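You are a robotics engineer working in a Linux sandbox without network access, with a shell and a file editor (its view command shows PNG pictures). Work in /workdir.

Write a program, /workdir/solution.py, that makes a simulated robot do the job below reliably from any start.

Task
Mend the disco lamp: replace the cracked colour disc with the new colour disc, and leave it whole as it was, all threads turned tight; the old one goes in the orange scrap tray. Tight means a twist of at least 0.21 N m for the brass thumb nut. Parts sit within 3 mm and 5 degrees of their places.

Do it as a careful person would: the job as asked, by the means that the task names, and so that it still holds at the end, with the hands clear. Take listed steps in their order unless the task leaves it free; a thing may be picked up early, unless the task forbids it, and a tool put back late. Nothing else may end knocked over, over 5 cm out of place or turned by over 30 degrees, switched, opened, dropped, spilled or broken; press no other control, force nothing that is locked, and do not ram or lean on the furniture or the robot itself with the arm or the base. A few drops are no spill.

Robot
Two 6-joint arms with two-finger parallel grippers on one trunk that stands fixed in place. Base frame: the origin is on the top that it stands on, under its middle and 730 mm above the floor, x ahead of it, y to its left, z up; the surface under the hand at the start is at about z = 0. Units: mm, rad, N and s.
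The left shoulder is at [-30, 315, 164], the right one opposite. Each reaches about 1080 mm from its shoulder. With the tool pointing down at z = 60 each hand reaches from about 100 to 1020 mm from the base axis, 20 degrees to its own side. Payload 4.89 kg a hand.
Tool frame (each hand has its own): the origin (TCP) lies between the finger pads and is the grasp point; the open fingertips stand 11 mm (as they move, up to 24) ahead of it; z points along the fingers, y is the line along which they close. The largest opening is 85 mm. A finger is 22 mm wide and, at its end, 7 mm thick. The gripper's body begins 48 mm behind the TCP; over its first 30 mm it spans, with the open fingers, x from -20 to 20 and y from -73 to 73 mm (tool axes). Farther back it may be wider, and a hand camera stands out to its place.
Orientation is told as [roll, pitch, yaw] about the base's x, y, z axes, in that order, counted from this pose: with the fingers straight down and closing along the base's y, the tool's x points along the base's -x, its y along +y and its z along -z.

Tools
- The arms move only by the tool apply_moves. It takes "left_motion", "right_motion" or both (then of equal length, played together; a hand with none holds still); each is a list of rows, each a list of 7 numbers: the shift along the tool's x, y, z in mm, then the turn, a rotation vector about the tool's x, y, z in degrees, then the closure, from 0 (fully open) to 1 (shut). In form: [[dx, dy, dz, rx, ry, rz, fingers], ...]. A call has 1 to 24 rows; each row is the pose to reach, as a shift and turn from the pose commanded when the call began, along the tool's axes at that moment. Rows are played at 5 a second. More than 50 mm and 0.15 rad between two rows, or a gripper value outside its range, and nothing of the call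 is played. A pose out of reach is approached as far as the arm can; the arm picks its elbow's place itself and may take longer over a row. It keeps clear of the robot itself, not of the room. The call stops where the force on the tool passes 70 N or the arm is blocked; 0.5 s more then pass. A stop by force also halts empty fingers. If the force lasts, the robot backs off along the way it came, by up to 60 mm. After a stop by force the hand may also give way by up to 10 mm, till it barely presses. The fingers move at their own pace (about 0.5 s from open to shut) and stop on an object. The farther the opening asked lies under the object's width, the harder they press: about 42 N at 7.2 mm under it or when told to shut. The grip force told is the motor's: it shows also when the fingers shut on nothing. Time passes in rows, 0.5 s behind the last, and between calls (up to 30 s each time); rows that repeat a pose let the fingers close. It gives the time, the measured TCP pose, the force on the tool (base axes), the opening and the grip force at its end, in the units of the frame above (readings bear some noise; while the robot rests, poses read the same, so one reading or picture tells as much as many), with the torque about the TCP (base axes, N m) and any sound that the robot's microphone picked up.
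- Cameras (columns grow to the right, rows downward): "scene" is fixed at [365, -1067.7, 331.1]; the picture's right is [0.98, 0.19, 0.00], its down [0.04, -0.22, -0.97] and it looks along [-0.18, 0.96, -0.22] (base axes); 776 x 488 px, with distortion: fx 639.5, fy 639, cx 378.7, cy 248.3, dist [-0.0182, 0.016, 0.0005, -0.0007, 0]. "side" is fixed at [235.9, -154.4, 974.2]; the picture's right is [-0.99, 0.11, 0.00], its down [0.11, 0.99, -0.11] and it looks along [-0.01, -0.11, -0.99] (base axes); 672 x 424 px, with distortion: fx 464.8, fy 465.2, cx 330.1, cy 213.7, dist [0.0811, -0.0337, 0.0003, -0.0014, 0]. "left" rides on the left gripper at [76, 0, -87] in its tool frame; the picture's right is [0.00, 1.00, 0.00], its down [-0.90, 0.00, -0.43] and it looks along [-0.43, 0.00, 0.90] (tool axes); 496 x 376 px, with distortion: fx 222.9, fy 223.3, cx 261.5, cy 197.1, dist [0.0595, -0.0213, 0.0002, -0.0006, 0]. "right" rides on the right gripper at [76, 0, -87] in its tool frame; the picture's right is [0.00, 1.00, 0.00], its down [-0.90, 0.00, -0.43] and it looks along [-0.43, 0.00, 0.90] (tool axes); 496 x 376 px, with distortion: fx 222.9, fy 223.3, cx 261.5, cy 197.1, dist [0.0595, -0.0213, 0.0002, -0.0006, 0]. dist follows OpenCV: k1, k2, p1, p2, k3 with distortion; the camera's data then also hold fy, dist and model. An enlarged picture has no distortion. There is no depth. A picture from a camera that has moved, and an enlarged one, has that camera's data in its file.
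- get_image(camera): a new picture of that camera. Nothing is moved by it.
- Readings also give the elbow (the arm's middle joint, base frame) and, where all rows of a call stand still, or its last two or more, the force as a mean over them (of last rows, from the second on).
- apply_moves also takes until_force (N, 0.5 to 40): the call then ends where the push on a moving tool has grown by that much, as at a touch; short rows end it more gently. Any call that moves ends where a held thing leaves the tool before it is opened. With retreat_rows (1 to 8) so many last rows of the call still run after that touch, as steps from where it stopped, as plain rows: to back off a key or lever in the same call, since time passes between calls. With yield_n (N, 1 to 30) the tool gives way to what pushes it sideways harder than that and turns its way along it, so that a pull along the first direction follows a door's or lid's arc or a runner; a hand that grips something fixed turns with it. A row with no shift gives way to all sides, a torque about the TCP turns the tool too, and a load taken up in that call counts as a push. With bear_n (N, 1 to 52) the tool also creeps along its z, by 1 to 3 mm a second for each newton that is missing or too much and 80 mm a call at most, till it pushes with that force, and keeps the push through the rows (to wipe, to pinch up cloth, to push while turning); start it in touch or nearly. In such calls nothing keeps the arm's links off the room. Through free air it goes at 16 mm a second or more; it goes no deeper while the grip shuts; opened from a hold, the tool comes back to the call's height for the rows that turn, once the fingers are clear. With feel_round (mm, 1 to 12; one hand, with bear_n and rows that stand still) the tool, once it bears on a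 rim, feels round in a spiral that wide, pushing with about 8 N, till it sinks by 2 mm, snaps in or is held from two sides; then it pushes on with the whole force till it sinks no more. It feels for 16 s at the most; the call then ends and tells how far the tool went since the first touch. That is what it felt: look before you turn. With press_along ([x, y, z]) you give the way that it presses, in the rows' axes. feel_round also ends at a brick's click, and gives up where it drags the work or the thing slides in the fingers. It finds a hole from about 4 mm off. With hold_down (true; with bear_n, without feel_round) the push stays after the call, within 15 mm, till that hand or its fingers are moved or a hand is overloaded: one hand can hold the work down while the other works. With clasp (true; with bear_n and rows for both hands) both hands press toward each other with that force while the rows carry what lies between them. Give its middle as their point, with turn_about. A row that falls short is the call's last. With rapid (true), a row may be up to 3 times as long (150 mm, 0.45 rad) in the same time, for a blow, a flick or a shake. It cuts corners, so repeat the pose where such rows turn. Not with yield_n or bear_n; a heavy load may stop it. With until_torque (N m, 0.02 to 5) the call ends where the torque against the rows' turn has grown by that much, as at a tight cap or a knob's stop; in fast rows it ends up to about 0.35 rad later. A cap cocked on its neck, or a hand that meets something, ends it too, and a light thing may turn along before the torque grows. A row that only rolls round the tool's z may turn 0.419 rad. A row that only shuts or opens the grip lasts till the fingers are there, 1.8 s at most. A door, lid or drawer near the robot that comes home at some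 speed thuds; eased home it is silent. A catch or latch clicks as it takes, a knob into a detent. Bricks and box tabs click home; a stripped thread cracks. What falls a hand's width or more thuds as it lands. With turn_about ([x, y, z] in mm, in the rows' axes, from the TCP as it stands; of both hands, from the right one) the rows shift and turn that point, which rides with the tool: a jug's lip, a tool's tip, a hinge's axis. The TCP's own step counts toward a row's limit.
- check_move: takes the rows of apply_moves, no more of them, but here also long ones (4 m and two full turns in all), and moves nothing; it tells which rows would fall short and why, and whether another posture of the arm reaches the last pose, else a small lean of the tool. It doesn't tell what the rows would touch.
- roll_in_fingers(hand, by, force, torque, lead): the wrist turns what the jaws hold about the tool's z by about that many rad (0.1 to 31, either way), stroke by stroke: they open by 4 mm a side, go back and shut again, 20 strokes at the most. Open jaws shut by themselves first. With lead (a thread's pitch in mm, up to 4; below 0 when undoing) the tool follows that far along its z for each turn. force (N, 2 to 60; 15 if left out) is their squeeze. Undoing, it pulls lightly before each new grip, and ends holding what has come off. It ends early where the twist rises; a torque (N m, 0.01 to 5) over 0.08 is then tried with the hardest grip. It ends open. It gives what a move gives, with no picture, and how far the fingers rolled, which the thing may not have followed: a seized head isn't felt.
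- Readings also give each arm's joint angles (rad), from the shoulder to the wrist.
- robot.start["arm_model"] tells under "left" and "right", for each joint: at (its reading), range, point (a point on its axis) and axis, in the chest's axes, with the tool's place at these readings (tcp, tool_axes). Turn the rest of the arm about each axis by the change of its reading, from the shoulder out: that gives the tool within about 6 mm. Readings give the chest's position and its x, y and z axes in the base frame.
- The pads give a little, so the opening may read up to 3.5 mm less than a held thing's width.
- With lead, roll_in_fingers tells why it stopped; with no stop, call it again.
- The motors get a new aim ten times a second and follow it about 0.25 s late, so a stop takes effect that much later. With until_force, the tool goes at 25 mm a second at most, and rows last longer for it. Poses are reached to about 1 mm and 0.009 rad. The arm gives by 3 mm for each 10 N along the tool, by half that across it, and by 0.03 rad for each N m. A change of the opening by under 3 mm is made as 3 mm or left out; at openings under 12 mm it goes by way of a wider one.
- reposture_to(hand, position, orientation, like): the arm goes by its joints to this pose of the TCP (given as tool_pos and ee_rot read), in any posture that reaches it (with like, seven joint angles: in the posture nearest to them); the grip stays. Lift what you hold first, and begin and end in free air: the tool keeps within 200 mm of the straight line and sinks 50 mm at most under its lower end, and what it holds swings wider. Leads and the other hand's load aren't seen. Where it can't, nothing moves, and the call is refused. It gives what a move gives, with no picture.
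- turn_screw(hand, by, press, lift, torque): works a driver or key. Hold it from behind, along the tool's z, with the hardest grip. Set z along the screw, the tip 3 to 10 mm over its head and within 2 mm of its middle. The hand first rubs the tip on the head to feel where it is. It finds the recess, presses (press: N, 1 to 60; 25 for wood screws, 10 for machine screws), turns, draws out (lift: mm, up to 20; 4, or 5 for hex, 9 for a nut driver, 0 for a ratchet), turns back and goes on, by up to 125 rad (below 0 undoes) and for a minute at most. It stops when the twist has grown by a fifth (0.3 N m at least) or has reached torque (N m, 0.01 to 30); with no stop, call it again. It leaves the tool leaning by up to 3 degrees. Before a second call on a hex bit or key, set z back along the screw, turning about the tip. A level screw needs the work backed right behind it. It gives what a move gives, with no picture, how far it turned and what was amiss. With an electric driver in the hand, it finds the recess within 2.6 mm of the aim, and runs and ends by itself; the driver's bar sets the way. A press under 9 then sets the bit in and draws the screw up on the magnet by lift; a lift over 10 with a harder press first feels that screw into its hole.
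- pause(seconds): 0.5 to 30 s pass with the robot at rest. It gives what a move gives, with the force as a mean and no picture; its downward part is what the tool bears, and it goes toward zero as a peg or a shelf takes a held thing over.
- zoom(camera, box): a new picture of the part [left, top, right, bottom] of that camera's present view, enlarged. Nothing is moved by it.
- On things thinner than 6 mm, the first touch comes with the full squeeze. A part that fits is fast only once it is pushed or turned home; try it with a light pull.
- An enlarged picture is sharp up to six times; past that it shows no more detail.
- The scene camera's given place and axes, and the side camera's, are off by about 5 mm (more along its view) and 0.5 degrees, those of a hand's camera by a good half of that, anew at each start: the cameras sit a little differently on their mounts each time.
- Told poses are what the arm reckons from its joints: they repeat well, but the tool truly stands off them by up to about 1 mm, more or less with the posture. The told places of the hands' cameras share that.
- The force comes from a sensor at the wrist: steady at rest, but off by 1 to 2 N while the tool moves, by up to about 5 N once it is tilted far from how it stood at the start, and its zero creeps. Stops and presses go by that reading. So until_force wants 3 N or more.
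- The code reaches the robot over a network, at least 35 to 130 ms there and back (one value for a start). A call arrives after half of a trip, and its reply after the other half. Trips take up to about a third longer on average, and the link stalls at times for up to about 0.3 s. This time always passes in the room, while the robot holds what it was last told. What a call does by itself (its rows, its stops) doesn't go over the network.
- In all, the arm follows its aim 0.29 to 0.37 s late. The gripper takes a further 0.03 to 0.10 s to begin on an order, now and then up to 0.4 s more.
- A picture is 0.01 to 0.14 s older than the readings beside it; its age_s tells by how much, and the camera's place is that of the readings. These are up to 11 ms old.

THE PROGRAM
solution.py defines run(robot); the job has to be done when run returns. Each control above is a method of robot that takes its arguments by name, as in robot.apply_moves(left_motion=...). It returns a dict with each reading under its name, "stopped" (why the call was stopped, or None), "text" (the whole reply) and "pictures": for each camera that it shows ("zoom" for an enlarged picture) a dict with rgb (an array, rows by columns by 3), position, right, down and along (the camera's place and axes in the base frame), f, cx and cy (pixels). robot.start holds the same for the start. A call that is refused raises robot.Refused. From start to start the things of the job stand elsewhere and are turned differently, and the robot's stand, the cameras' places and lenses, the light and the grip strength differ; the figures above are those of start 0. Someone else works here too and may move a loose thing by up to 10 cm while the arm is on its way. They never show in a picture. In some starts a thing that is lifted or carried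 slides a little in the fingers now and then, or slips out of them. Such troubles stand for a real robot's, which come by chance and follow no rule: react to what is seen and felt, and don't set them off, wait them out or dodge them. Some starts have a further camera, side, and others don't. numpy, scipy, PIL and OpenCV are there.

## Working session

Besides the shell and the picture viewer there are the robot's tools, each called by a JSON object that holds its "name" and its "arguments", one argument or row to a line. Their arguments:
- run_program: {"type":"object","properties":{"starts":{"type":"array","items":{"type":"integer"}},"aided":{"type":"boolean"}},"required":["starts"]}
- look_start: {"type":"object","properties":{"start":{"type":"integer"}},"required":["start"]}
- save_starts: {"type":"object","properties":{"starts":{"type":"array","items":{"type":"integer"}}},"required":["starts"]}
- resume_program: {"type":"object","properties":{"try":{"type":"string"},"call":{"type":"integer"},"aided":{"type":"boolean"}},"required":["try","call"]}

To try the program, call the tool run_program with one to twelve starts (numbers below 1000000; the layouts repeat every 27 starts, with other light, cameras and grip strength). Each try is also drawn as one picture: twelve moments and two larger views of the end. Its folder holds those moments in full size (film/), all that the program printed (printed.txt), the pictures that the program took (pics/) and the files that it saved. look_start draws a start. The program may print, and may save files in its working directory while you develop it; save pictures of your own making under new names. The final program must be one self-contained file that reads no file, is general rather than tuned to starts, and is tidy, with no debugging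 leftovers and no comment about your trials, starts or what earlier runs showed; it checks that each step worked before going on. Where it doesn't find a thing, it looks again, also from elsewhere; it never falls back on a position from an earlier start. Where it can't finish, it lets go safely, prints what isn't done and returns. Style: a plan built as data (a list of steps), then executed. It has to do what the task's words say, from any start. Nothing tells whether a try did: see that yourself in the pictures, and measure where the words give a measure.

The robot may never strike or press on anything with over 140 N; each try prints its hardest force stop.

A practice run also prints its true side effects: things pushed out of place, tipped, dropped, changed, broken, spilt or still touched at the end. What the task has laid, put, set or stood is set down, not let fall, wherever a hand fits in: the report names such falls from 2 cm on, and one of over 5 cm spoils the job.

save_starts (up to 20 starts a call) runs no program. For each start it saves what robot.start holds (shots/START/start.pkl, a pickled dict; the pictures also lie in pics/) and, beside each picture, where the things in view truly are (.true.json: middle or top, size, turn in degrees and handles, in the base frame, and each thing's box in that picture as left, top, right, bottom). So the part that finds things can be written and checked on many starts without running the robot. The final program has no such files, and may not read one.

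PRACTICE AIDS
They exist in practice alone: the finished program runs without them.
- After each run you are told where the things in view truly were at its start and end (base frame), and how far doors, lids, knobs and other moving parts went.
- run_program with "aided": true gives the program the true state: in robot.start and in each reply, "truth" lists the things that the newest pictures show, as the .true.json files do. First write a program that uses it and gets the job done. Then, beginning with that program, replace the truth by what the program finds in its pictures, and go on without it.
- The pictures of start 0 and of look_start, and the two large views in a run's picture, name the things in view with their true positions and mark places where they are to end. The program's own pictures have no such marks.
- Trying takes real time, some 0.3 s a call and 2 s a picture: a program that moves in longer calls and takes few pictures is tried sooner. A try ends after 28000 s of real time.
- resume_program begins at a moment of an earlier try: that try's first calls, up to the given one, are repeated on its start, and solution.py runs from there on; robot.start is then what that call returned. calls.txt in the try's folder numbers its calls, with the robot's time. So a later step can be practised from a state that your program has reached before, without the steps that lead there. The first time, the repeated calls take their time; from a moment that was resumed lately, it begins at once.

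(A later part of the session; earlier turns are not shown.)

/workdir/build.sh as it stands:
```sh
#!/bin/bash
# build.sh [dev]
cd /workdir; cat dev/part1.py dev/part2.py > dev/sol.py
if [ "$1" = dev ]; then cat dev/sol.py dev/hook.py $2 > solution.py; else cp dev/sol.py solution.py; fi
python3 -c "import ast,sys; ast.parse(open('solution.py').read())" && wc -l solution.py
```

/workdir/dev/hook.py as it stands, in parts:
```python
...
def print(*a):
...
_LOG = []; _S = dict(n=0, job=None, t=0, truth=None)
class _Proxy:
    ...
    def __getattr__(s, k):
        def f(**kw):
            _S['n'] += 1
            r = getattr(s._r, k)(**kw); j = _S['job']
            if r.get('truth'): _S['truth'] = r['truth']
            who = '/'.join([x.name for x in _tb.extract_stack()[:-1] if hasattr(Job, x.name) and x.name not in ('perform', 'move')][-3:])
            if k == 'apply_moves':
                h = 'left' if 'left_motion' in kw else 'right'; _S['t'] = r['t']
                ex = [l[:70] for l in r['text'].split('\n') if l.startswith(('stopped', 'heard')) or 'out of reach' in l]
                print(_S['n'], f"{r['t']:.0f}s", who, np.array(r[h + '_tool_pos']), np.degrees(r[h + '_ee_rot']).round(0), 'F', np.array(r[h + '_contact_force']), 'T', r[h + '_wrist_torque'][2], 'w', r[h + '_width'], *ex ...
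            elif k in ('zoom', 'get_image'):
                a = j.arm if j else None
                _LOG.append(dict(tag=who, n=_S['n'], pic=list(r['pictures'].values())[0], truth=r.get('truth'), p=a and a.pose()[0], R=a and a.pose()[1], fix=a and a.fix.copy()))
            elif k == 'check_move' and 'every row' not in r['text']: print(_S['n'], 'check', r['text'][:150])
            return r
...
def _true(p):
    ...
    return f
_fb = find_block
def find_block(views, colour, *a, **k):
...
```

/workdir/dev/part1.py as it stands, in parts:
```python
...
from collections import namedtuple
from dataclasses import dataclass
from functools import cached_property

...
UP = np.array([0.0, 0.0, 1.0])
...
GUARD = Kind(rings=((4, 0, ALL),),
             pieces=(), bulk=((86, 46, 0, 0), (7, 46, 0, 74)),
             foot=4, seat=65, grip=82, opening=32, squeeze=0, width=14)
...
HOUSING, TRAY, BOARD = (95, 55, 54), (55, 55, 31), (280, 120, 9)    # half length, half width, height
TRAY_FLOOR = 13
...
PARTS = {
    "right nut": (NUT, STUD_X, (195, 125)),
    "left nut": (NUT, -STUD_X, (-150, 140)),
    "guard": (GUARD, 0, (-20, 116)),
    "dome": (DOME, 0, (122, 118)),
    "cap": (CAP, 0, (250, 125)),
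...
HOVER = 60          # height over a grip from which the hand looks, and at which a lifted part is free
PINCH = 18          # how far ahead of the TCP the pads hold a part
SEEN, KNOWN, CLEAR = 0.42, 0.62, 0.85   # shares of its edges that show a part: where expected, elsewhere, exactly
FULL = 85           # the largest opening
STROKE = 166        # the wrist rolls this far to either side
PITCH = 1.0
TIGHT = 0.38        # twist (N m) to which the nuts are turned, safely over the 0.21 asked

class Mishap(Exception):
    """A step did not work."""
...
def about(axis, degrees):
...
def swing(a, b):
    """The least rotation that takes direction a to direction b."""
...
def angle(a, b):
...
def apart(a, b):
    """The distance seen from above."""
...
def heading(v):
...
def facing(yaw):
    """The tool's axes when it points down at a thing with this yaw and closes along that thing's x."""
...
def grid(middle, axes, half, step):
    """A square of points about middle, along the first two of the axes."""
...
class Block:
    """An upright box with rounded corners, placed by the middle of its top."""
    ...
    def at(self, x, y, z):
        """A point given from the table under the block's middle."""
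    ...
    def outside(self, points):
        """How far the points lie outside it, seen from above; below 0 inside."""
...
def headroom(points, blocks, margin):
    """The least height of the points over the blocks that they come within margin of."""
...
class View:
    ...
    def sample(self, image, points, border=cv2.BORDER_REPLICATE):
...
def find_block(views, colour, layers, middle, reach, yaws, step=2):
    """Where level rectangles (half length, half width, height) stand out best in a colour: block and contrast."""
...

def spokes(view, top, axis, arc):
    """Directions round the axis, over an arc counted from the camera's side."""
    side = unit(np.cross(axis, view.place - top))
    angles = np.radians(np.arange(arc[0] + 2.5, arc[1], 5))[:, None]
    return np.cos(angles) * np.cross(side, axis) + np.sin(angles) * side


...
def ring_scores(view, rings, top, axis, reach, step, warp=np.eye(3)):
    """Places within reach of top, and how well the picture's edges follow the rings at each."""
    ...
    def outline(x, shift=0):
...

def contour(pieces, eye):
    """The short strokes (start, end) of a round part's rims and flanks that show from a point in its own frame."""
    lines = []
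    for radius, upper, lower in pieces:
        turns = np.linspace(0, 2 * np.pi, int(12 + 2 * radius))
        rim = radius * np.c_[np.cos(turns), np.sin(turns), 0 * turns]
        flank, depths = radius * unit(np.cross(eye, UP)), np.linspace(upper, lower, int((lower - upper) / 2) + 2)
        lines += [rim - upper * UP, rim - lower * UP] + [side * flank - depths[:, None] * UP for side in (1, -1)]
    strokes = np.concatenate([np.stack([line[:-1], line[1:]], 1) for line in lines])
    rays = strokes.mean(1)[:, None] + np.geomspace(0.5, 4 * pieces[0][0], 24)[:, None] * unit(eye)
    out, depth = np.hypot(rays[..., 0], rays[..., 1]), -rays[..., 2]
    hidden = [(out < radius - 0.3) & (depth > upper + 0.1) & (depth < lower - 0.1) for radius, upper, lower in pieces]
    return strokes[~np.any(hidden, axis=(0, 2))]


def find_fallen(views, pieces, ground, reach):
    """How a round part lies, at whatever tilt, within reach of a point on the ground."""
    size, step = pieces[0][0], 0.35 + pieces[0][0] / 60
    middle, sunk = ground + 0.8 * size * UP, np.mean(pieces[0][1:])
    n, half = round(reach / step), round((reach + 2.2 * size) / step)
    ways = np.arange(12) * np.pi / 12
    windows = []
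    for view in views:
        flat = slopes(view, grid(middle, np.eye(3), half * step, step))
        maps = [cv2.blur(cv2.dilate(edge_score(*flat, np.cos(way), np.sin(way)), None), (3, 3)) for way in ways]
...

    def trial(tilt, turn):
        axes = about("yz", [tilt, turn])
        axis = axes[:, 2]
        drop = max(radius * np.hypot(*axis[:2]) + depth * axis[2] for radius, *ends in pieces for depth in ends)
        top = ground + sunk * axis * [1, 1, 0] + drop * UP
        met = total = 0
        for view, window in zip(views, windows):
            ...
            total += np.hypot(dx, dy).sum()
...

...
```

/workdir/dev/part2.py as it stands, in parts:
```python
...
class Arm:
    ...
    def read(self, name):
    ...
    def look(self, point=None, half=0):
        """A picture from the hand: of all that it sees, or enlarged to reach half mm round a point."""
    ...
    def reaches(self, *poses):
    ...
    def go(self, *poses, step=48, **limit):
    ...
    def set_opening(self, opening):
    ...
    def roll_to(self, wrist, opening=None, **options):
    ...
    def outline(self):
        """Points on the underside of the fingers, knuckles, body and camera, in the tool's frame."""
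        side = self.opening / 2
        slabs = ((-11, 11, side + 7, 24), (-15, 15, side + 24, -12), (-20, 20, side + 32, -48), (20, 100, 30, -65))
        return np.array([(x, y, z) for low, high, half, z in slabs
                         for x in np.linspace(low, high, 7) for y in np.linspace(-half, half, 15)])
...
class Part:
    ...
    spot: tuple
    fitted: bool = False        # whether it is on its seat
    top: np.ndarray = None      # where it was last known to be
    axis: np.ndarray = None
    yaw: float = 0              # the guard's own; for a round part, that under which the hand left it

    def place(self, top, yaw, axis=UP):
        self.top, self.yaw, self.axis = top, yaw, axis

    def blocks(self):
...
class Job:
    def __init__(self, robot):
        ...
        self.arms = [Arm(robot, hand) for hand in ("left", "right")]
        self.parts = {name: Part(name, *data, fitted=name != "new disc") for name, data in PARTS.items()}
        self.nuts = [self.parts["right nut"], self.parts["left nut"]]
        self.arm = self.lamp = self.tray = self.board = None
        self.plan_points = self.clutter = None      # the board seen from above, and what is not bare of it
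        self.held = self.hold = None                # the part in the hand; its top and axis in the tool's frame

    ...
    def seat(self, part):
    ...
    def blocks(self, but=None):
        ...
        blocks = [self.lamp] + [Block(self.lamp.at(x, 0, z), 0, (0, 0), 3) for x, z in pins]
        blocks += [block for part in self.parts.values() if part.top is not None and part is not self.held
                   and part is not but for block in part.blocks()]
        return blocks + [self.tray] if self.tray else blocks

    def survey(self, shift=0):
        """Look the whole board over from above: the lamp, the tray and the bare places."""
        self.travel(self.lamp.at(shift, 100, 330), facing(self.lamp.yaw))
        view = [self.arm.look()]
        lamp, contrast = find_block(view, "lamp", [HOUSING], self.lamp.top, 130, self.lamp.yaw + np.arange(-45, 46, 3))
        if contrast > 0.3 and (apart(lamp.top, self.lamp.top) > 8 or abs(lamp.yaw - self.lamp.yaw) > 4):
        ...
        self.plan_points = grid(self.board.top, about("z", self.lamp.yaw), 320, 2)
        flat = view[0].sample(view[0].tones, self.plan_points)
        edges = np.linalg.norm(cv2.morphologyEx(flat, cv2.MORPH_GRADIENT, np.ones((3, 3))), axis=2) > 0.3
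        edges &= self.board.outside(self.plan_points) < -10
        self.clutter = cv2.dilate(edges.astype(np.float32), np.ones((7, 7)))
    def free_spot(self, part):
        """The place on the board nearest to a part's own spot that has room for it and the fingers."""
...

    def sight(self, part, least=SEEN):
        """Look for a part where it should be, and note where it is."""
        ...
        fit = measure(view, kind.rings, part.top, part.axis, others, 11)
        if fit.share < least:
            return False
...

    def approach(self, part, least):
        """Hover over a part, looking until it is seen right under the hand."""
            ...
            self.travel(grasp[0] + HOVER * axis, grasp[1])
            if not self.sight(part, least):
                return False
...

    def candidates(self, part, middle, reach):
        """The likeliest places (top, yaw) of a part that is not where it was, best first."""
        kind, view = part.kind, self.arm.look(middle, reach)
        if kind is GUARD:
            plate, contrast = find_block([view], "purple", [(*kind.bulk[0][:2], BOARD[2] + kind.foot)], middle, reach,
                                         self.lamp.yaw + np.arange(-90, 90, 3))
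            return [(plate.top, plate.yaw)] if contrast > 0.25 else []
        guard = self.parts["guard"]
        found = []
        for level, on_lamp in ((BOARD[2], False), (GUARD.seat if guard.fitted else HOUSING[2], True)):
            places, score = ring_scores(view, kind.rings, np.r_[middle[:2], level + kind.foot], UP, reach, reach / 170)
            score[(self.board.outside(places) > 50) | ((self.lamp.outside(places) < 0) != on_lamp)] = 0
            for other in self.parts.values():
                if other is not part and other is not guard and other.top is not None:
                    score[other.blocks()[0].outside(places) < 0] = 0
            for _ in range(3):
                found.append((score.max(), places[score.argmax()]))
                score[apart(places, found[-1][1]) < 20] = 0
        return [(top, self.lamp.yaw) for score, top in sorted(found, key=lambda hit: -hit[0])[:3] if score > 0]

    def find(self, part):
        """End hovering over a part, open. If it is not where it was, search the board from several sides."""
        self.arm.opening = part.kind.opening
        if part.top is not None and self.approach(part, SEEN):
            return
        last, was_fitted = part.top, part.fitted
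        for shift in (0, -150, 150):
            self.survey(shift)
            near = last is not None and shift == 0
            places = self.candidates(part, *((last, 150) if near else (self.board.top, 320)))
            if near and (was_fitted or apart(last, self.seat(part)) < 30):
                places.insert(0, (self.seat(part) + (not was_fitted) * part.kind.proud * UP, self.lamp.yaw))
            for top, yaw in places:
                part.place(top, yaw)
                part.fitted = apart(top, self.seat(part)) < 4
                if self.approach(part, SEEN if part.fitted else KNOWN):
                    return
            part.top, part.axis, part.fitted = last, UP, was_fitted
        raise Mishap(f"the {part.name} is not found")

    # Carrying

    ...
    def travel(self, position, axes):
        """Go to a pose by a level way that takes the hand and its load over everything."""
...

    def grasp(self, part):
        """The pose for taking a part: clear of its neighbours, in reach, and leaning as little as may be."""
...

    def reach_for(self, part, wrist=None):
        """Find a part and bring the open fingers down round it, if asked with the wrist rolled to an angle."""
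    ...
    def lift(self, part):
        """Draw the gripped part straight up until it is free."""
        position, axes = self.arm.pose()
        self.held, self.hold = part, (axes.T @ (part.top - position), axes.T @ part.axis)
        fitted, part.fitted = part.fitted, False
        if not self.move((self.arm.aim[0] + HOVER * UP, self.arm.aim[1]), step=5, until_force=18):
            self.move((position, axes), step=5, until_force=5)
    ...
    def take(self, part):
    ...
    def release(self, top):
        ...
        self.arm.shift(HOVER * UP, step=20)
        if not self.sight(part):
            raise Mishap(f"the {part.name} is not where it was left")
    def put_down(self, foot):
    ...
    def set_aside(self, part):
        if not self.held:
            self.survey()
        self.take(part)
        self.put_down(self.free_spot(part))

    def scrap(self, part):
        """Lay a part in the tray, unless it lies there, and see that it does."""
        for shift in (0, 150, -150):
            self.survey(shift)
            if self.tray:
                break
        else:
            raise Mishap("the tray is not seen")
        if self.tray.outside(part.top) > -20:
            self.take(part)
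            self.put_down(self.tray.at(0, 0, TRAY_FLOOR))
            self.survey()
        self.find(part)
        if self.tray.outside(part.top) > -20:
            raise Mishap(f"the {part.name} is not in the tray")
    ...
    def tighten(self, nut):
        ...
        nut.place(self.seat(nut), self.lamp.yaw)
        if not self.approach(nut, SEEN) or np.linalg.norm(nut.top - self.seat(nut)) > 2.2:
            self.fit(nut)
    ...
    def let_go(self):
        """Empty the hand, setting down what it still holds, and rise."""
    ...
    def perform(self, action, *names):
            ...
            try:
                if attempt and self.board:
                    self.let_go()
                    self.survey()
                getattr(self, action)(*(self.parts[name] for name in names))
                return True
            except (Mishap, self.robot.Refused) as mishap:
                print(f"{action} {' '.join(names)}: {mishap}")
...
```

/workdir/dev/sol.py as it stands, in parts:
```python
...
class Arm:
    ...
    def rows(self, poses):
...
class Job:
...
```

View /workdir/pics/m1.png

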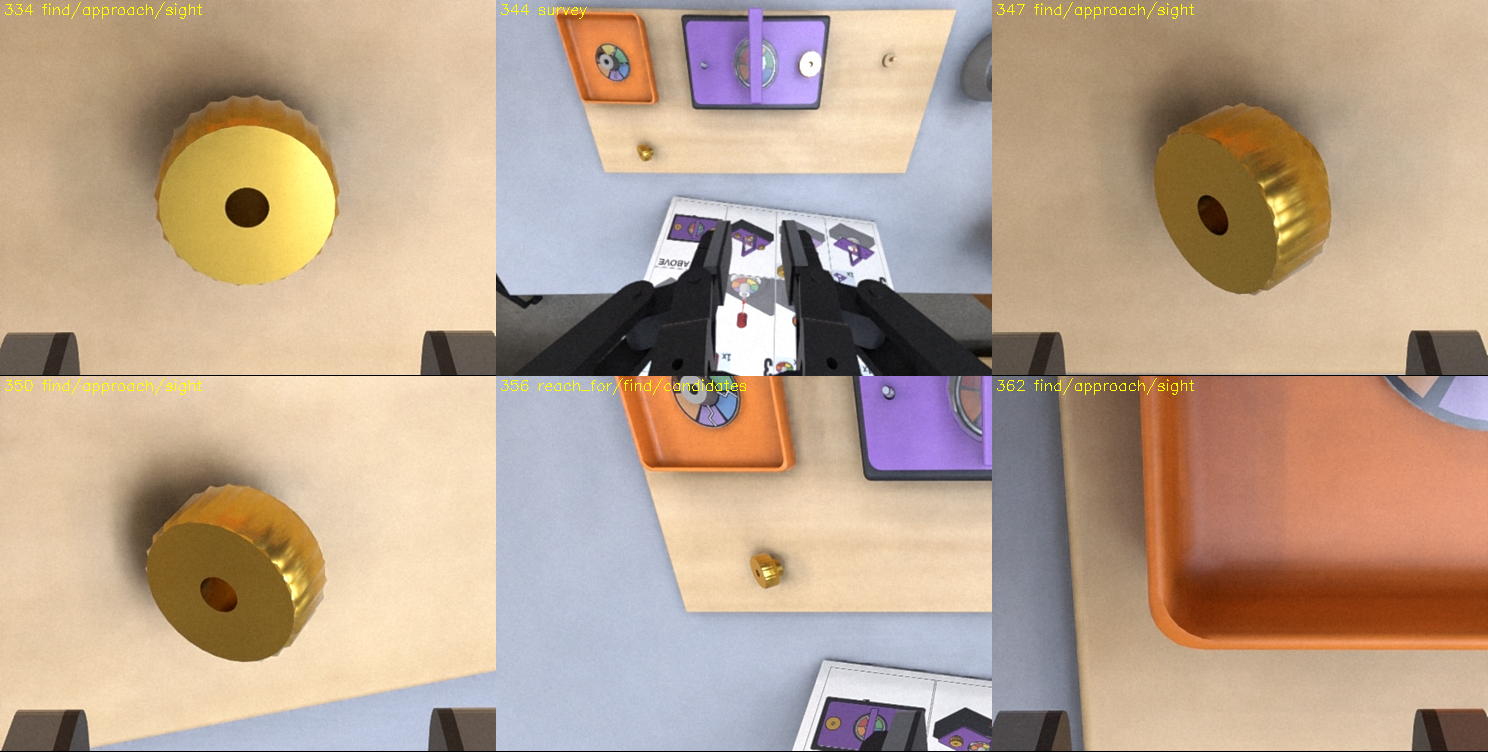

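```bash
cd /workdir && python3 - <<'EOF'
import re
p1=open('dev/part1.py').read(); p2=open('dev/part2.py').read()
def rep(s,a,b):
    assert s.count(a)==1,(s.count(a),a)
    return s.replace(a,b)
p1=rep(p1,'''STROKE = 166        # the wrist rolls this far to either side
''','''STROKE = 166        # the wrist rolls this far to either side
LEAN = 36           # the hand leans this far at most
''')
p1=rep(p1,'''def contour(pieces, eye):''','''def change_scores(view, earlier, top, size, reach):
    """Places within reach of top, and how much it looks as if a thing of a size had come there since earlier."""
    places = grid(top, np.eye(3), reach, 2)
    now, before = (v.sample(v.tones, places) for v in (view, earlier))
    change = now - before - np.median(now - before, axis=(0, 1))
    score = np.linalg.norm(change, axis=2) + roughness(now) - roughness(before)
    return places.reshape(-1, 3), cv2.GaussianBlur(score, (0, 0), size / 3).ravel()


def lying(pieces, ground, axis):
    """The top of a round part that lies on a point of the ground with its axis at any tilt."""
    drop = max(radius * np.hypot(*axis[:2]) + depth * axis[2] for radius, *ends in pieces for depth in ends)
    return ground + np.mean(pieces[0][1:]) * axis * [1, 1, 0] + drop * UP


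def contour(pieces, eye):''')
p1=rep(p1,'''def spokes(view''','''def roughness(image):
    return np.linalg.norm(cv2.morphologyEx(image, cv2.MORPH_GRADIENT, np.ones((3, 3))), axis=2)


def spokes(view''')
p1=rep(p1,'''    middle, sunk = ground + 0.8 * size * UP, np.mean(pieces[0][1:])
''','''    middle = ground + 0.8 * size * UP
''')
p1=rep(p1,'''        axis = axes[:, 2]
        drop = max(radius * np.hypot(*axis[:2]) + depth * axis[2] for radius, *ends in pieces for depth in ends)
        top = ground + sunk * axis * [1, 1, 0] + drop * UP
''','''        axis = axes[:, 2]
        top = lying(pieces, ground, axis)
''')

p2=rep(p2,'''        """Points on the underside of the fingers, knuckles, body and camera, in the tool's frame."""
        side = self.opening / 2
        slabs = ((-11, 11, side + 7, 24), (-15, 15, side + 24, -12), (-20, 20, side + 32, -48), (20, 100, 30, -65))
''','''        """Points on the underside of the fingers, knuckles, body, camera and wrist, in the tool's frame."""
        side = self.opening / 2
        slabs = ((-11, 11, side + 7, 24), (-15, 15, side + 24, -12), (-20, 20, side + 32, -48), (20, 100, 30, -65),
                 (-45, 45, 45, -80), (-50, 50, 50, -140), (-110, 110, 110, -200))
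''')
p2=rep(p2,'''    fitted: bool = False        # whether it is on its seat
''','''    fitted: bool = False        # whether it is on its seat
    lost: bool = False          # whether it has to be searched for
''')
p2=rep(p2,'''        self.top, self.yaw, self.axis = top, yaw, axis
''','''        self.top, self.yaw, self.axis, self.lost = top, yaw, axis, False
''')
p2=rep(p2,'''        self.parts = {name: Part(name, *data, fitted=name != "new disc") for name, data in PARTS.items()}
''','''        self.parts = {name: Part(name, *data, fitted=name != "new disc", lost=name == "new disc")
                      for name, data in PARTS.items()}
''')
p2=rep(p2,'''        self.plan_points = self.clutter = None      # the board seen from above, and what is not bare of it
''','''        self.overview = self.earlier = None         # the newest view of the board, and that from before this step
        self.plan_points = self.clutter = None      # the board seen from above, and what is not bare of it
''')
p2=rep(p2,'''        blocks += [block for part in self.parts.values() if part.top is not None and part is not self.held
                   and part is not but for block in part.blocks()]
        return blocks + [self.tray] if self.tray else blocks
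''','''        blocks += [block for part in self.parts.values() if not (part.lost or part is self.held or part is but)
                   for block in part.blocks()]
        if self.tray:
            blocks += [self.tray] + [Block(self.tray.at(x * TRAY[0], y * TRAY[1], TRAY[2]), self.tray.yaw,
                                           (abs(y) * TRAY[0], abs(x) * TRAY[1]), 2)
                                     for x, y in ((1, 0), (-1, 0), (0, 1), (0, -1))]
        return blocks

    def ground(self, point):
        """The point under this one on which a loose part would lie."""
        plate = self.parts["guard"].blocks()[0]
        levels = ((plate, plate.top[2]), (self.lamp, HOUSING[2]), (self.tray, TRAY_FLOOR), (self.board, BOARD[2]))
        return np.r_[point[:2], max((z for block, z in levels if block and block.outside(point) < 0), default=0)]
''')
p2=rep(p2,'''        self.travel(self.lamp.at(shift, 100, 330), facing(self.lamp.yaw))
        view = [self.arm.look()]
''','''        self.travel(self.lamp.at(shift, 70, 340), facing(self.lamp.yaw))
        self.overview = self.arm.look()
        view = [self.overview]
''')
p2=rep(p2,'''        flat = view[0].sample(view[0].tones, self.plan_points)
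        edges = np.linalg.norm(cv2.morphologyEx(flat, cv2.MORPH_GRADIENT, np.ones((3, 3))), axis=2) > 0.3
''','''        edges = roughness(self.overview.sample(self.overview.tones, self.plan_points)) > 0.3
''')
a=p2.index('    def sight(self, part, least=SEEN):'); b=p2.index('    # Carrying')
new=p2[a:b]
new=rep(new,'def sight(self, part, least=SEEN):','def sight(self, part):')
new=rep(new,'        if fit.share < least:','        if fit.share < (SEEN if part.fitted else KNOWN):')
new=rep(new,'''    def approach(self, part, least):''','''    def sight_fallen(self, part, place):
        """Look from three sides for a round part that lies toppled at a place, and note how it lies."""
        pieces, ground, views = part.kind.pieces, self.ground(place), []
        for turn in (100, 0, -100):
            axes = facing(self.lamp.yaw + turn)
            pose = ground * [1, 1, 0] + 55 * axes[:, 0] + 200 * UP, axes
            if self.arm.reaches(pose):
                self.travel(*pose)
                views.append(self.arm.look(ground + 10 * UP, 1.6 * pieces[0][0] + 18))
        self.arm.roll_to(0)
        if len(views) < 2:
            return False
        fit = find_fallen(views, pieces, ground, 10 + pieces[0][0] / 3)
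        if fit.share < FALLEN:
            return False
        part.place(fit.top, part.yaw, fit.axis)
        return True

    def approach(self, part):''')
new=rep(new,'if not self.sight(part, least):','if not self.sight(part):')
c=new.index('    def candidates(')
new=new[:c]+'''    def candidates(self, part, middle, reach):
        """The likeliest places (top, yaw) of a part that is not where it was, by change and by shape, best first."""
        kind, view, guard = part.kind, self.arm.look(middle, reach), self.parts["guard"]
        if kind is GUARD:
            plate, contrast = find_block([view], "purple", [(*kind.bulk[0][:2], BOARD[2] + kind.foot)], middle, reach,
                                         self.lamp.yaw + np.arange(-90, 90, 3))
            return [(plate.top, plate.yaw)] if contrast > 0.25 else []
        changed, shaped = [], []
        for level, on_lamp in ((BOARD[2], False), (GUARD.seat if guard.fitted else HOUSING[2], True)):
            top = np.r_[middle[:2], level + kind.foot]
            change = change_scores(self.overview, self.earlier, top - kind.foot / 2 * UP, kind.bulk[0][2], 2 * reach)
            shape = ring_scores(view, kind.rings, top, UP, reach, reach / 170)
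            for found, (places, score) in ((changed, change), (shaped, shape)):
                score[(self.board.outside(places) > 70) | ((self.lamp.outside(places) < 0) != on_lamp)] = 0
                for other in self.parts.values():
                    if other is not part and not other.lost:
                        score[other.blocks()[-1].outside(places) < 0] = 0
                for _ in range(2):
                    found.append((score.max(), *places[score.argmax(), :2]))
                    score[apart(places, places[score.argmax()]) < 20 + kind.bulk[0][2]] = 0
        tops = []
        for hits in zip(sorted(shaped)[::-1], sorted(changed)[::-1][:2]):
            tops += [self.ground(np.r_[x, y, 0]) + kind.foot * UP for score, x, y in hits if score > 0]
        return [(top, self.lamp.yaw) for top in tops]

    def search(self, part):
        """Search the board from several sides for a part that is not where it was."""
        last, was_fitted = part.top, part.fitted
        for shift in (0, -150, 150):
            self.survey(shift)
            near = last is not None and shift == 0
            places = self.candidates(part, *((last, 150) if near else (self.board.top, 320)))
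            if near and (was_fitted or apart(last, self.seat(part)) < 30):
                places.insert(0, (self.seat(part) + (not was_fitted) * part.kind.proud * UP, self.lamp.yaw))
            for top, yaw in places:
                part.place(top, yaw)
                part.fitted = apart(top, self.seat(part)) < 4
                if self.approach(part):
                    return
            part.top, part.axis, part.fitted, part.lost = last, UP, False, True
            if part.kind.pieces and any(self.sight_fallen(part, top) for top, _ in places[::-1]):
                return
            part.fitted = was_fitted
        raise Mishap(f"the {part.name} is not found")

    def find(self, part):
        """End hovering, open, over a part that stands upright; if need be, search for it and stand it up."""
        for _ in range(6):
            self.arm.opening = part.kind.opening
            if angle(part.axis, UP) > 14:
                self.turn_up(part)
            elif not part.lost and self.approach(part):
                return
            else:
                self.search(part)
        raise Mishap(f"the {part.name} does not stand")

'''
p2=p2[:a]+new+p2[b:]
p2=rep(p2,'''    axis: np.ndarray = None
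''','''    axis: np.ndarray = field(default_factory=UP.copy)
''')
p1=rep(p1,'from dataclasses import dataclass\n','from dataclasses import dataclass, field\n')
p1=rep(p1,'FULL = 85 ','FALLEN = 0.55       # share of its outline that shows a toppled part\nFULL = 85 ')
a=p2.index('    def grasp(self, part):'); b=p2.index('    def reach_for(')
p2=p2[:a]+'''    def has_room(self, part, position, axes):
        """Whether the open hand can come down to a pose at a part, in reach and clear of all but what bears it."""
        points = position + self.arm.outline() @ axes.T
        blocks = [block for block in self.blocks(but=part) if block.outside(position + PINCH * axes[:, 2]) > 0]
        beyond = self.board.outside(points) - max(self.board.outside(position), 0)
        return (headroom(points, blocks, 3) > 2 and all(points[:, 2] + 10 > 2 * (beyond - 35))
                and self.arm.reaches((position + HOVER * UP, axes), (position - 8 * UP, axes)))

    def grasp(self, part):
        """The pose for taking a part that has room, turned and leaning as little as may be."""
        for lean in (0, 10, 20, 28, -15):
            for turn in (0,) if part.kind is GUARD else (0, 30, -30, 60, -60, 90, -90):
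                axes = swing(UP, part.axis) @ facing(part.yaw + turn) @ about("y", lean)
                rise = part.kind.grip - PINCH + 9 * np.sin(np.radians(abs(lean)))
                position = part.top + rise * part.axis - PINCH * axes[:, 2]
                if self.has_room(part, position, axes):
                    return position, axes
        return None

    def turning(self, part, spot):
        """The poses for taking a toppled part by its widest piece and setting it on a spot, as upright as may be."""
        radius, *ends = part.kind.pieces[0]
        middle, turns = part.top - np.mean(ends) * part.axis, sorted(range(-105, 106, 15), key=abs)
        ways = []
        for turn in turns:
            x, y, z = part.axis @ facing(self.lamp.yaw + turn)
            tilt = np.degrees(np.arctan2(-x, -z))
            ways += [(max(abs(tilt - lean) - LEAN, 12), abs(lean), abs(turn), turn, lean, tilt)
                     for lean in np.linspace(-LEAN, LEAN, 5) if abs(y) < 0.14]
        for *_, turn, lean, tilt in sorted(ways):
            axes = facing(self.lamp.yaw + turn) @ about("y", lean)
            position = middle - (PINCH - radius / 3) * axes[:, 2]
            lowest = (position + self.arm.outline() @ axes.T)[:, 2].min()
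            position[2] += max(self.ground(middle)[2] + 1.5 - lowest, 0)
            if not self.has_room(part, position, axes):
                continue
            for end_turn in sorted(turns, key=lambda other: abs(other - turn)):
                end_axes = facing(self.lamp.yaw + end_turn) @ about("y", np.clip(lean - tilt, -LEAN, LEAN))
                carry = end_axes @ axes.T
                end = lying(part.kind.pieces, spot, carry @ part.axis) + carry @ (position - part.top), end_axes
                if self.has_room(part, *end):
                    return (position, axes), end
        raise Mishap(f"there is no room to stand the {part.name} up")

    def turn_up(self, part):
        """Set a toppled part down on a free spot, turned toward upright as far as the hand can lean."""
        arm, spot, width = self.arm, self.free_spot(part), 2 * part.kind.pieces[0][0]
        opening = arm.opening = min(width + 16, FULL)
        part.lost = True
        try:
            start, end = self.turning(part, spot)
        finally:
            part.axis = UP
        self.travel(start[0] + HOVER * UP, start[1])
        if not arm.go(start, step=5, until_force=6):
            raise Mishap(f"the fingers met something on the way to the toppled {part.name}")
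        arm.set_opening(width - 5)
        if abs(arm.read("width") - width) > 3.5:
            raise Mishap(f"the fingers missed the toppled {part.name}")
        arm.shift(HOVER * UP, step=10)
        arm.go((np.r_[start[0][:2], 200], start[1]))
        self.travel(end[0] + 25 * UP, end[1])
        arm.shift(-40 * UP, step=3, until_force=3)
        arm.set_opening(width + 5)
        arm.set_opening(opening)
        arm.shift(1.5 * HOVER * UP, step=20)
        part.place(spot + part.kind.foot * UP, self.lamp.yaw)

'''+p2[b:]
p2=rep(p2,'''        if not self.held:
            self.survey()
        self.take(part)
        self.put_down(self.free_spot(part))''','''        self.take(part)
        self.put_down(self.free_spot(part))''')
p2=rep(p2,'''        for shift in (0, 150, -150):
            self.survey(shift)
            if self.tray:
                break
        else:
            raise Mishap("the tray is not seen")
        if self.tray.outside(part.top) > -20:
''','''        for shift in (150, -150):
            if not self.tray:
                self.survey(shift)
        if not self.tray:
            raise Mishap("the tray is not seen")
        self.find(part)
        if self.tray.outside(part.top) > -20:
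''')
p2=rep(p2,'''            self.put_down(self.tray.at(0, 0, TRAY_FLOOR))
            self.survey()
        self.find(part)
        if self.tray''','''            self.put_down(self.tray.at(0, 0, TRAY_FLOOR))
            self.survey()
        if self.tray''')
p2=rep(p2,'if not self.approach(nut, SEEN) or','if not self.approach(nut) or')
p2=rep(p2,'''            position, axes = self.arm.pose()
            self.held.place(np.r_[(position + axes @ self.hold[0])[:2], BOARD[2] + self.held.kind.foot], self.lamp.yaw)
            self.held = None
''','''            self.held.place(self.arm.pose()[0] * [1, 1, 0] + (BOARD[2] + self.held.kind.foot) * UP, self.lamp.yaw)
            self.held.lost, self.held = True, None
''')
p2=rep(p2,'''                if attempt and self.board:
                    self.let_go()
                    self.survey()
''','''                if attempt and self.board:
                    self.let_go()
                if self.board and not self.held:
                    self.survey()
                    self.earlier = self.earlier if attempt else self.overview
''')
open('dev/part1.py','w').write(p1); open('dev/part2.py','w').write(p2)
EOF
./build.sh dev
```

```text
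1191 solution.py
```

```bash
cd /workdir && python3 - <<'EOF'
s=open('dev/hook.py').read()
s=s.replace('''_fb = find_block''','''_ff = find_fallen
def find_fallen(views, pieces, ground, reach):
    t0 = _tm.process_time(); f = _ff(views, pieces, ground, reach)
    m = f'fallen r{pieces[0][0]} views {len(views)} at {ground} -> {f.top} tilt {angle(f.axis, UP):.0f} head {heading(f.axis):.0f} q{f.share:.2f} {_tm.process_time() - t0:.0f}s {_true(ground + 15 * UP)}'
    print('    ', _S['n'], m); _print('   ', _S['n'], m)
    _LOG.append(dict(tag='FALLEN', n=_S['n'], pic=views[0].picture, truth=_S['truth'], ground=ground, fit=tuple(f), r=pieces[0][0], nv=len(views), fix=_S['job'].arm.fix.copy()))
    return f
_cd = Job.candidates
def _candidates(s, part, *a):
    r = _cd(s, part, *a)
    key = part.name.split()[-1] if 'disc' not in part.name else part.name.split()[0]
    m = f"candidates {part.name} {[t.round().tolist() for t, _ in r]} true {[(t['centre'], t.get('tilt')) for t in _S.get('wide') or [] if key in t['name'] and 'goal' not in t['name']]}"
    print('    ', _S['n'], m); _print('   ', _S['n'], m); return r
Job.candidates = _candidates
_fb = find_block''')
s=s.replace('''            if r.get('truth'): _S['truth'] = r['truth']
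''','''            if r.get('truth'): _S['truth'] = r['truth']
            if r.get('truth') and k == 'get_image': _S['wide'] = r['truth']
''')
s=s.replace('''            r = getattr(s._r, k)(**kw); j = _S['job']
''','''            j = _S['job']; r = _S['inject'](s._r, j, kw) if k == 'apply_moves' and _S.get('inject') else getattr(s._r, k)(**kw)
''')
open('dev/hook.py','w').write(s)
open('dev/x2.py','w').write('''

# drops injected at random
import zlib as _z
_D = dict(count=None, rng=None, left=5)
_lift = Job.lift
def _lift2(s, part):
    if _D['rng'] is None: _D['rng'] = np.random.default_rng(_z.crc32(s.robot.start['pictures']['scene']['rgb'].tobytes()) + SEED)
    g = _D['rng']
    _D['count'] = int(g.integers(5, 34)) if _D['left'] and g.random() < CHANCE.get(part.name, 0.33) and _D.get('last') != (part.name, _S.get('step')) else None
    return _lift(s, part)
Job.lift = _lift2
_pf2 = Job.perform
def _perform2(s, *step):
    _S['step'] = step[0] == 'fit'
    return _pf2(s, *step)
Job.perform = _perform2
def _inject(r, j, kw):
    key = 'left_motion' if 'left_motion' in kw else 'right_motion'; rows = kw[key]
    if not (j and j.held) or _D['count'] is None: return r.apply_moves(**kw)
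    if len(rows) <= _D['count']:
        _D['count'] -= len(rows); return r.apply_moves(**kw)
    k = _D['count']; _D['count'] = None; _D['left'] -= 1; _D['last'] = (j.held.name, _S.get('step'))
    wide = max(0, 1 - (j.held.kind.width + 12) / FULL)
    out = r.apply_moves(**{key: rows[:k] + [row[:6] + [wide] for row in rows[k:k + 2]]})
    _print('DROP', j.held.name, out[key.split('_')[0] + '_tool_pos'], 'call', _S['n'])
    out = r.apply_moves(**{key: [[0] * 6 + [rows[-1][6]]]}); _S['n'] += 1
    out = dict(out); out['stopped'] = 'the held thing left the tool'
    return out
_S['inject'] = _inject
SEED = 0; CHANCE = {}
''')
EOF
./build.sh dev dev/x2.py
```

```text
1237 solution.py
```

{"name": "run_program", "arguments": {
  "starts": [27,28,29,30,31,32,33,34,35,36,37,38],
  "aided": true
}}

```text
start 27: the program ran to its end; ended at 581 s after 291 calls; force stops 0; side effects: none; picture: runs/018_start27/film.png
truly, at the start (base frame, mm): new colour disc middle [115.0, -168.0, 18.0], turned 166.0 degrees; prism dome middle [262.0, -262.0, 85.0], turned -45.0 degrees; purple dome guard middle [262.0, -262.0, 100.0], turned -45.0 degrees; red spindle cap middle [262.0, -262.0, 89.0], turned -45.0 degrees; brass thumb nut middle [214.0, -214.0, 74.0], turned -45.0 degrees; brass thumb nut middle [310.0, -310.0, 74.0], turned -45.0 degrees; cracked colour disc middle [262.0, -262.0, 71.0], turned -45.0 degrees; disco scrap top [407.0, -414.0, 13.0], turned -45.0 degrees; disco lamp leaflet middle [461.0, -15.0, 133.0], turned -42.0 degrees; orange scrap tray middle [407.0, -414.0, 20.0], turned -45.0 degrees; disco lamp housing middle [262.0, -262.0, 50.0], turned -45.0 degrees; disco lamp board middle [297.0, -226.0, 15.0], turned -45.0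 degrees
truly, at the end (base frame, mm): new colour disc middle [115.0, -168.0, 18.0], turned 166.0 degrees; prism dome middle [261.0, -264.0, 85.0], turned -43.0 degrees; purple dome guard middle [261.0, -264.0, 100.0], turned -43.0 degrees; red spindle cap middle [261.0, -264.0, 89.0], turned -43.0 degrees; brass thumb nut middle [211.0, -218.0, 74.0], turned -43.0 degrees; brass thumb nut middle [487.0, -311.0, 18.0], turned 158.0 degrees; cracked colour disc middle [261.0, -264.0, 71.0], turned -43.0 degrees; disco scrap top [407.0, -413.0, 13.0], turned -45.0 degrees; disco lamp housing middle [261.0, -264.0, 50.0], turned -43.0 degrees; disco lamp board middle [297.0, -226.0, 15.0], turned -45.0 degrees; disco lamp leaflet middle [461.0, -15.0, 133.0], turned -42.0 degrees; orange scrap tray middle [407.0, -413.0, 20.0], turned -45.0 degrees
11.0, -218.0, 83.0], [29.0, -4.0, 18.0], [115.0, -168.0, 27.0], [209.0, -218.0, 83.0]] true [([211.0, -218.0, 74.0], 0), ([487.0, -311.0, 18.0], 0)]
    218 candidates left nut [[211.0, -218.0, 83.0], [29.0, -4.0, 18.0], [115.0, -168.0, 27.0], [207.0, -216.0, 83.0]] true [([211.0, -218.0, 74.0], 0), ([487.0, -311.0, 18.0], 0)]
    224 candidates left nut [[210.0, -218.0, 83.0], [409.0, -110.0, 18.0], [115.0, -168.0, 27.0], [29.0, -4.0, 18.0]] true [([211.0, -218.0, 74.0], 0), ([487.0, -311.0, 18.0], 0)]
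    230 candidates left nut [[211.0, -218.0, 83.0], [29.0, -4.0, 18.0], [117.0, -132.0, 27.0], [3.0, -30.0, 18.0]] true [([211.0, -218.0, 74.0], 0), ([487.0, -311.0, 18.0], 0)]
    236 candidates left nut [[210.0, -218.0, 83.0], [489.0, -152.0, 18.0], [115.0, -168.0, 27.0], [377.0, -42.0, 18.0]] true [([211.0, -218.0, 74.0], 0), ([487.0, -311.0, 18.0], 0)]
    242 candidates left nut [[210.0, -218.0, 83.0], [479.0, -144.0, 18.0], [115.0, -168.0, 27.0], [211.0, -218.0, 83.0]] true [([211.0, -218.0, 74.0], 0), ([487.0, -311.0, 18.0], 0)]
245 unscrew left nut: the left nut does not stand
    253 candidates left nut [[210.0, -218.0, 83.0], [209.0, -218.0, 83.0], [115.0, -168.0, 27.0], [407.0, -108.0, 18.0]] true [([211.0, -218.0, 74.0], 0), ([487.0, -311.0, 18.0], 0)]
    259 candidates left nut [[211.0, -217.0, 83.0], [485.0, -149.0, 18.0], [115.0, -169.0, 27.0], [371.0, -35.0, 18.0]] true [([211.0, -218.0, 74.0], 0), ([487.0, -311.0, 18.0], 0)]
    265 candidates left nut [[210.0, -218.0, 83.0], [29.0, -4.0, 18.0], [115.0, -169.0, 27.0], [229.0, -316.0, 27.0]] true [([211.0, -218.0, 74.0], 0), ([487.0, -311.0, 18.0], 0)]
    271 candidates left nut [[210.0, -218.0, 83.0], [209.0, -218.0, 83.0], [116.0, -131.0, 27.0], [485.0, -150.0, 18.0]] true [([211.0, -218.0, 74.0], 0), ([487.0, -311.0, 18.0], 0)]
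    277 candidates left nut [[211.0, -218.0, 83.0], [209.0, -216.0, 83.0], [117.0, -132.0, 27.0], [113.0, -168.0, 27.0]] true [([211.0, -218.0, 74.0], 0), ([487.0, -311.0, 18.0], 0)]
    283 candidates left nut [[211.0, -218.0, 83.0], [21.0, -12.0, 18.0], [115.0, -168.0, 27.0], [323.0, -32.0, 18.0]] true [([211.0, -218.0, 74.0], 0), ([487.0, -311.0, 18.0], 0)]
286 unscrew left nut: the left nut does not stand
291 Not done: unscrew left nut; set aside left nut; set aside guard; set aside dome; set aside cap; scrap cracked disc; fit new disc; fit cap; fit dome; fit guard; fit left nut; tighten left nut; fit right nut; tighten right nut; scrap cracked disc; inspect

start 28: the program ran to its end; ended at 2630 s after 1533 calls; force stops 0; side effects: none; picture: runs/018_start28/film.png
truly, at the start (base frame, mm): new colour disc middle [182.0, -95.0, 18.0], turned -52.0 degrees; prism dome middle [262.0, -262.0, 85.0], turned -45.0 degrees; purple dome guard middle [262.0, -262.0, 100.0], turned -45.0 degrees; red spindle cap middle [262.0, -262.0, 89.0], turned -45.0 degrees; brass thumb nut middle [214.0, -214.0, 74.0], turned -45.0 degrees; brass thumb nut middle [310.0, -310.0, 74.0], turned -45.0 degrees; cracked colour disc middle [262.0, -262.0, 71.0], turned -45.0 degrees; disco scrap top [407.0, -414.0, 13.0], turned -45.0 degrees; disco lamp leaflet middle [486.0, 4.0, 133.0], turned -53.0 degrees; disco lamp housing middle [262.0, -262.0, 50.0], turned -45.0 degrees; orange scrap tray middle [407.0, -414.0, 20.0], turned -45.0 degrees; disco lamp board middle [297.0, -226.0, 15.0], turned -45.0 degrees
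truly, at the end (base frame, mm): new colour disc middle [181.0, -95.0, 18.0], turned -52.0 degrees; prism dome middle [261.0, -263.0, 85.0], turned -42.0 degrees; purple dome guard middle [260.0, -263.0, 100.0], turned -42.0 degrees; red spindle cap middle [260.0, -263.0, 89.0], turned -42.0 degrees; brass thumb nut middle [210.0, -217.0, 74.0], turned -42.0 degrees; brass thumb nut middle [489.0, -313.0, 18.0], turned 66.0 degrees; cracked colour disc middle [260.0, -262.0, 71.0], turned -43.0 degrees; disco scrap top [406.0, -413.0, 13.0], turned -45.0 degrees; disco lamp housing middle [260.0, -263.0, 50.0], turned -42.0 degrees; disco lamp board middle [297.0, -226.0, 15.0], turned -45.0 degrees; disco lamp leaflet middle [486.0, 4.0, 133.0], turned -53.0 degrees; orange scrap tray middle [406.0, -413.0, 20.0], turned -45.0 degrees
  ] tilt 0 head 0 q0.75 2s [true brass thumb nut [210.0, -217.0] z[65.0, 83.0] tilt 0]
    1397 candidates left nut [[210.0, -216.0, 83.0], [448.0, -383.0, 31.0], [116.0, -129.0, 27.0], [252.0, -309.0, 83.0]] true [([210.0, -217.0, 74.0], 0), ([489.0, -313.0, 18.0], 0)]
    1419 fallen r13.5 views 3 at [ 116.37 -129.24    9.  ] -> [ 110.62 -128.66    9.  ] tilt 180 head 0 q0.33 1s [true new colour disc [181.0, -95.0] z[9.0, 27.0] tilt 0]
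    1429 fallen r13.5 views 3 at [ 447.9  -382.59   13.  ] -> [ 440.78 -393.16   26.5 ] tilt 90 head -135 q0.40 1s [true orange scrap tray [406.0, -413.0] z[9.0, 31.0] tilt 0]
    1439 fallen r13.5 views 3 at [ 209.9  -215.71   65.  ] -> [ 209.9  -216.86   83.  ] tilt 0 head 0 q0.75 1s [true brass thumb nut [210.0, -217.0] z[65.0, 83.0] tilt 0]
    1442 candidates left nut [[209.0, -217.0, 83.0], [420.0, -357.0, 31.0], [116.0, -130.0, 27.0], [234.0, -273.0, 83.0]] true [([210.0, -217.0, 74.0], 0), ([489.0, -313.0, 18.0], 0)]
    1464 fallen r13.5 views 3 at [ 116.37 -129.51    9.  ] -> [ 110.62 -128.36    9.  ] tilt 180 head 0 q0.33 1s [true new colour disc [181.0, -95.0] z[9.0, 27.0] tilt 0]
    1474 fallen r13.5 views 3 at [ 419.9  -356.86   13.  ] -> [ 407.05 -358.78   27.49] tilt 85 head -135 q0.43 1s [true orange scrap tray [406.0, -413.0] z[9.0, 31.0] tilt 0]
    1484 fallen r13.5 views 3 at [ 209.02 -216.86   65.  ] -> [ 209.65 -216.8    83.63] tilt 5 head 174 q0.74 1s [true brass thumb nut [210.0, -217.0] z[65.0, 83.0] tilt 0]
    1487 candidates left nut [[210.0, -216.0, 83.0], [390.0, -475.0, 31.0], [181.0, -94.0, 27.0], [254.0, -301.0, 83.0]] true [([210.0, -217.0, 74.0], 0), ([489.0, -313.0, 18.0], 0)]
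    1509 fallen r13.5 views 3 at [181.41 -94.16   9.  ] -> [182.41 -97.41  11.34] tilt 170 head -66 q0.54 1s [true new colour disc [181.0, -95.0] z[9.0, 27.0] tilt 0]
    1517 fallen r13.5 views 2 at [ 389.65 -474.8    13.  ] -> [ 379.66 -462.88   30.31] tilt 65 head 45 q0.45 1s [true orange scrap tray [406.0, -413.0] z[9.0, 31.0] tilt 0]
    1528 fallen r13.5 views 3 at [ 209.65 -215.92   65.  ] -> [ 209.7  -217.02   83.63] tilt 5 head 174 q0.74 1s [true brass thumb nut [210.0, -217.0] z[65.0, 83.0] tilt 0]
1528 unscrew left nut: the left nut does not stand
1533 Not done: unscrew left nut; set aside left nut; set aside guard; set aside dome; set aside cap; scrap cracked disc; fit new disc; fit cap; fit dome; fit guard; fit left nut; tighten left nut; fit right nut; tighten right nut; scrap cracked disc; inspect

start 29: the program ran to its end; ended at 1572 s after 1047 calls; force stops 0; side effects: none; picture: runs/018_start29/film.png
truly, at the start (base frame, mm): new colour disc middle [156.0, -139.0, 18.0], turned 170.0 degrees; prism dome middle [262.0, -262.0, 85.0], turned -45.0 degrees; purple dome guard middle [262.0, -262.0, 100.0], turned -45.0 degrees; red spindle cap middle [262.0, -262.0, 89.0], turned -45.0 degrees; brass thumb nut middle [214.0, -214.0, 74.0], turned -45.0 degrees; brass thumb nut middle [310.0, -310.0, 74.0], turned -45.0 degrees; cracked colour disc middle [262.0, -262.0, 71.0], turned -45.0 degrees; disco scrap top [407.0, -414.0, 13.0], turned -45.0 degrees; disco lamp leaflet middle [453.0, 1.0, 133.0], turned -44.0 degrees; orange scrap tray middle [407.0, -414.0, 20.0], turned -45.0 degrees; disco lamp housing middle [262.0, -262.0, 50.0], turned -45.0 degrees; disco lamp board middle [297.0, -226.0, 15.0],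 turned -45.0 degrees
truly, at the end (base frame, mm): new colour disc middle [156.0, -139.0, 18.0], turned 170.0 degrees; prism dome middle [371.0, -105.0, 34.0], turned -49.0 degrees; purple dome guard middle [403.0, -239.0, 48.0], turned -45.0 degrees; red spindle cap middle [261.0, -261.0, 89.0], turned -45.0 degrees; brass thumb nut middle [255.0, -56.0, 18.0], turned -67.0 degrees; brass thumb nut middle [461.0, -336.0, 18.0], turned -68.0 degrees; cracked colour disc middle [261.0, -261.0, 71.0], turned -45.0 degrees; disco scrap top [406.0, -414.0, 13.0], turned -45.0 degrees; disco lamp housing middle [261.0, -261.0, 50.0], turned -45.0 degrees; disco lamp board middle [297.0, -226.0, 15.0], turned -45.0 degrees; disco lamp leaflet middle [453.0, 1.0, 133.0], turned -44.0 degrees; orange scrap tray middle [406.0, -414.0, 20.0], turned -45.0 degrees
ws 3 at [ 288.28 -328.09   54.  ] -> [ 273.86 -331.46   89.45] tilt 100 head 41 q0.46 2s [true cracked colour disc [261.0, -261.0] z[62.0, 80.0] tilt 0]
878 set_aside dome: the dome is not found
    886 candidates dome [[381.0, -95.0, 7.0], [389.0, -97.0, 7.0], [160.0, -139.0, 16.0], [253.0, -239.0, 61.0]] true [([371.0, -105.0, 34.0], 119), ([403.0, -239.0, 48.0], 0)]
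    905 fallen r36 views 3 at [ 253.  -238.6   54. ] -> [ 257.75 -258.55   61.2 ] tilt 0 head 0 q0.51 1s [true cracked colour disc [261.0, -261.0] z[62.0, 80.0] tilt 0]
    915 fallen r36 views 3 at [ 160.47 -138.54    9.  ] -> [ 158.34 -133.37   45.57] tilt 110 head -94 q0.28 2s [true new colour disc [156.0, -139.0] z[9.0, 27.0] tilt 0]
    925 fallen r36 views 3 at [389.  -96.6   0. ] -> [381.25 -93.25  39.25] tilt 120 head -131 q0.53 2s [true prism dome [371.0, -105.0] z[-18.0, 87.0] tilt 119]
    935 fallen r36 views 3 at [381.06 -95.31   0.  ] -> [381.86 -92.9   39.25] tilt 120 head -131 q0.51 2s [true prism dome [371.0, -105.0] z[-18.0, 87.0] tilt 119]
    938 candidates dome [[397.0, -234.0, 20.0], [504.0, -514.0, 7.0], [192.0, -234.0, 61.0], [448.0, -518.0, 7.0]] true [([371.0, -105.0, 34.0], 119), ([403.0, -239.0, 48.0], 0)]
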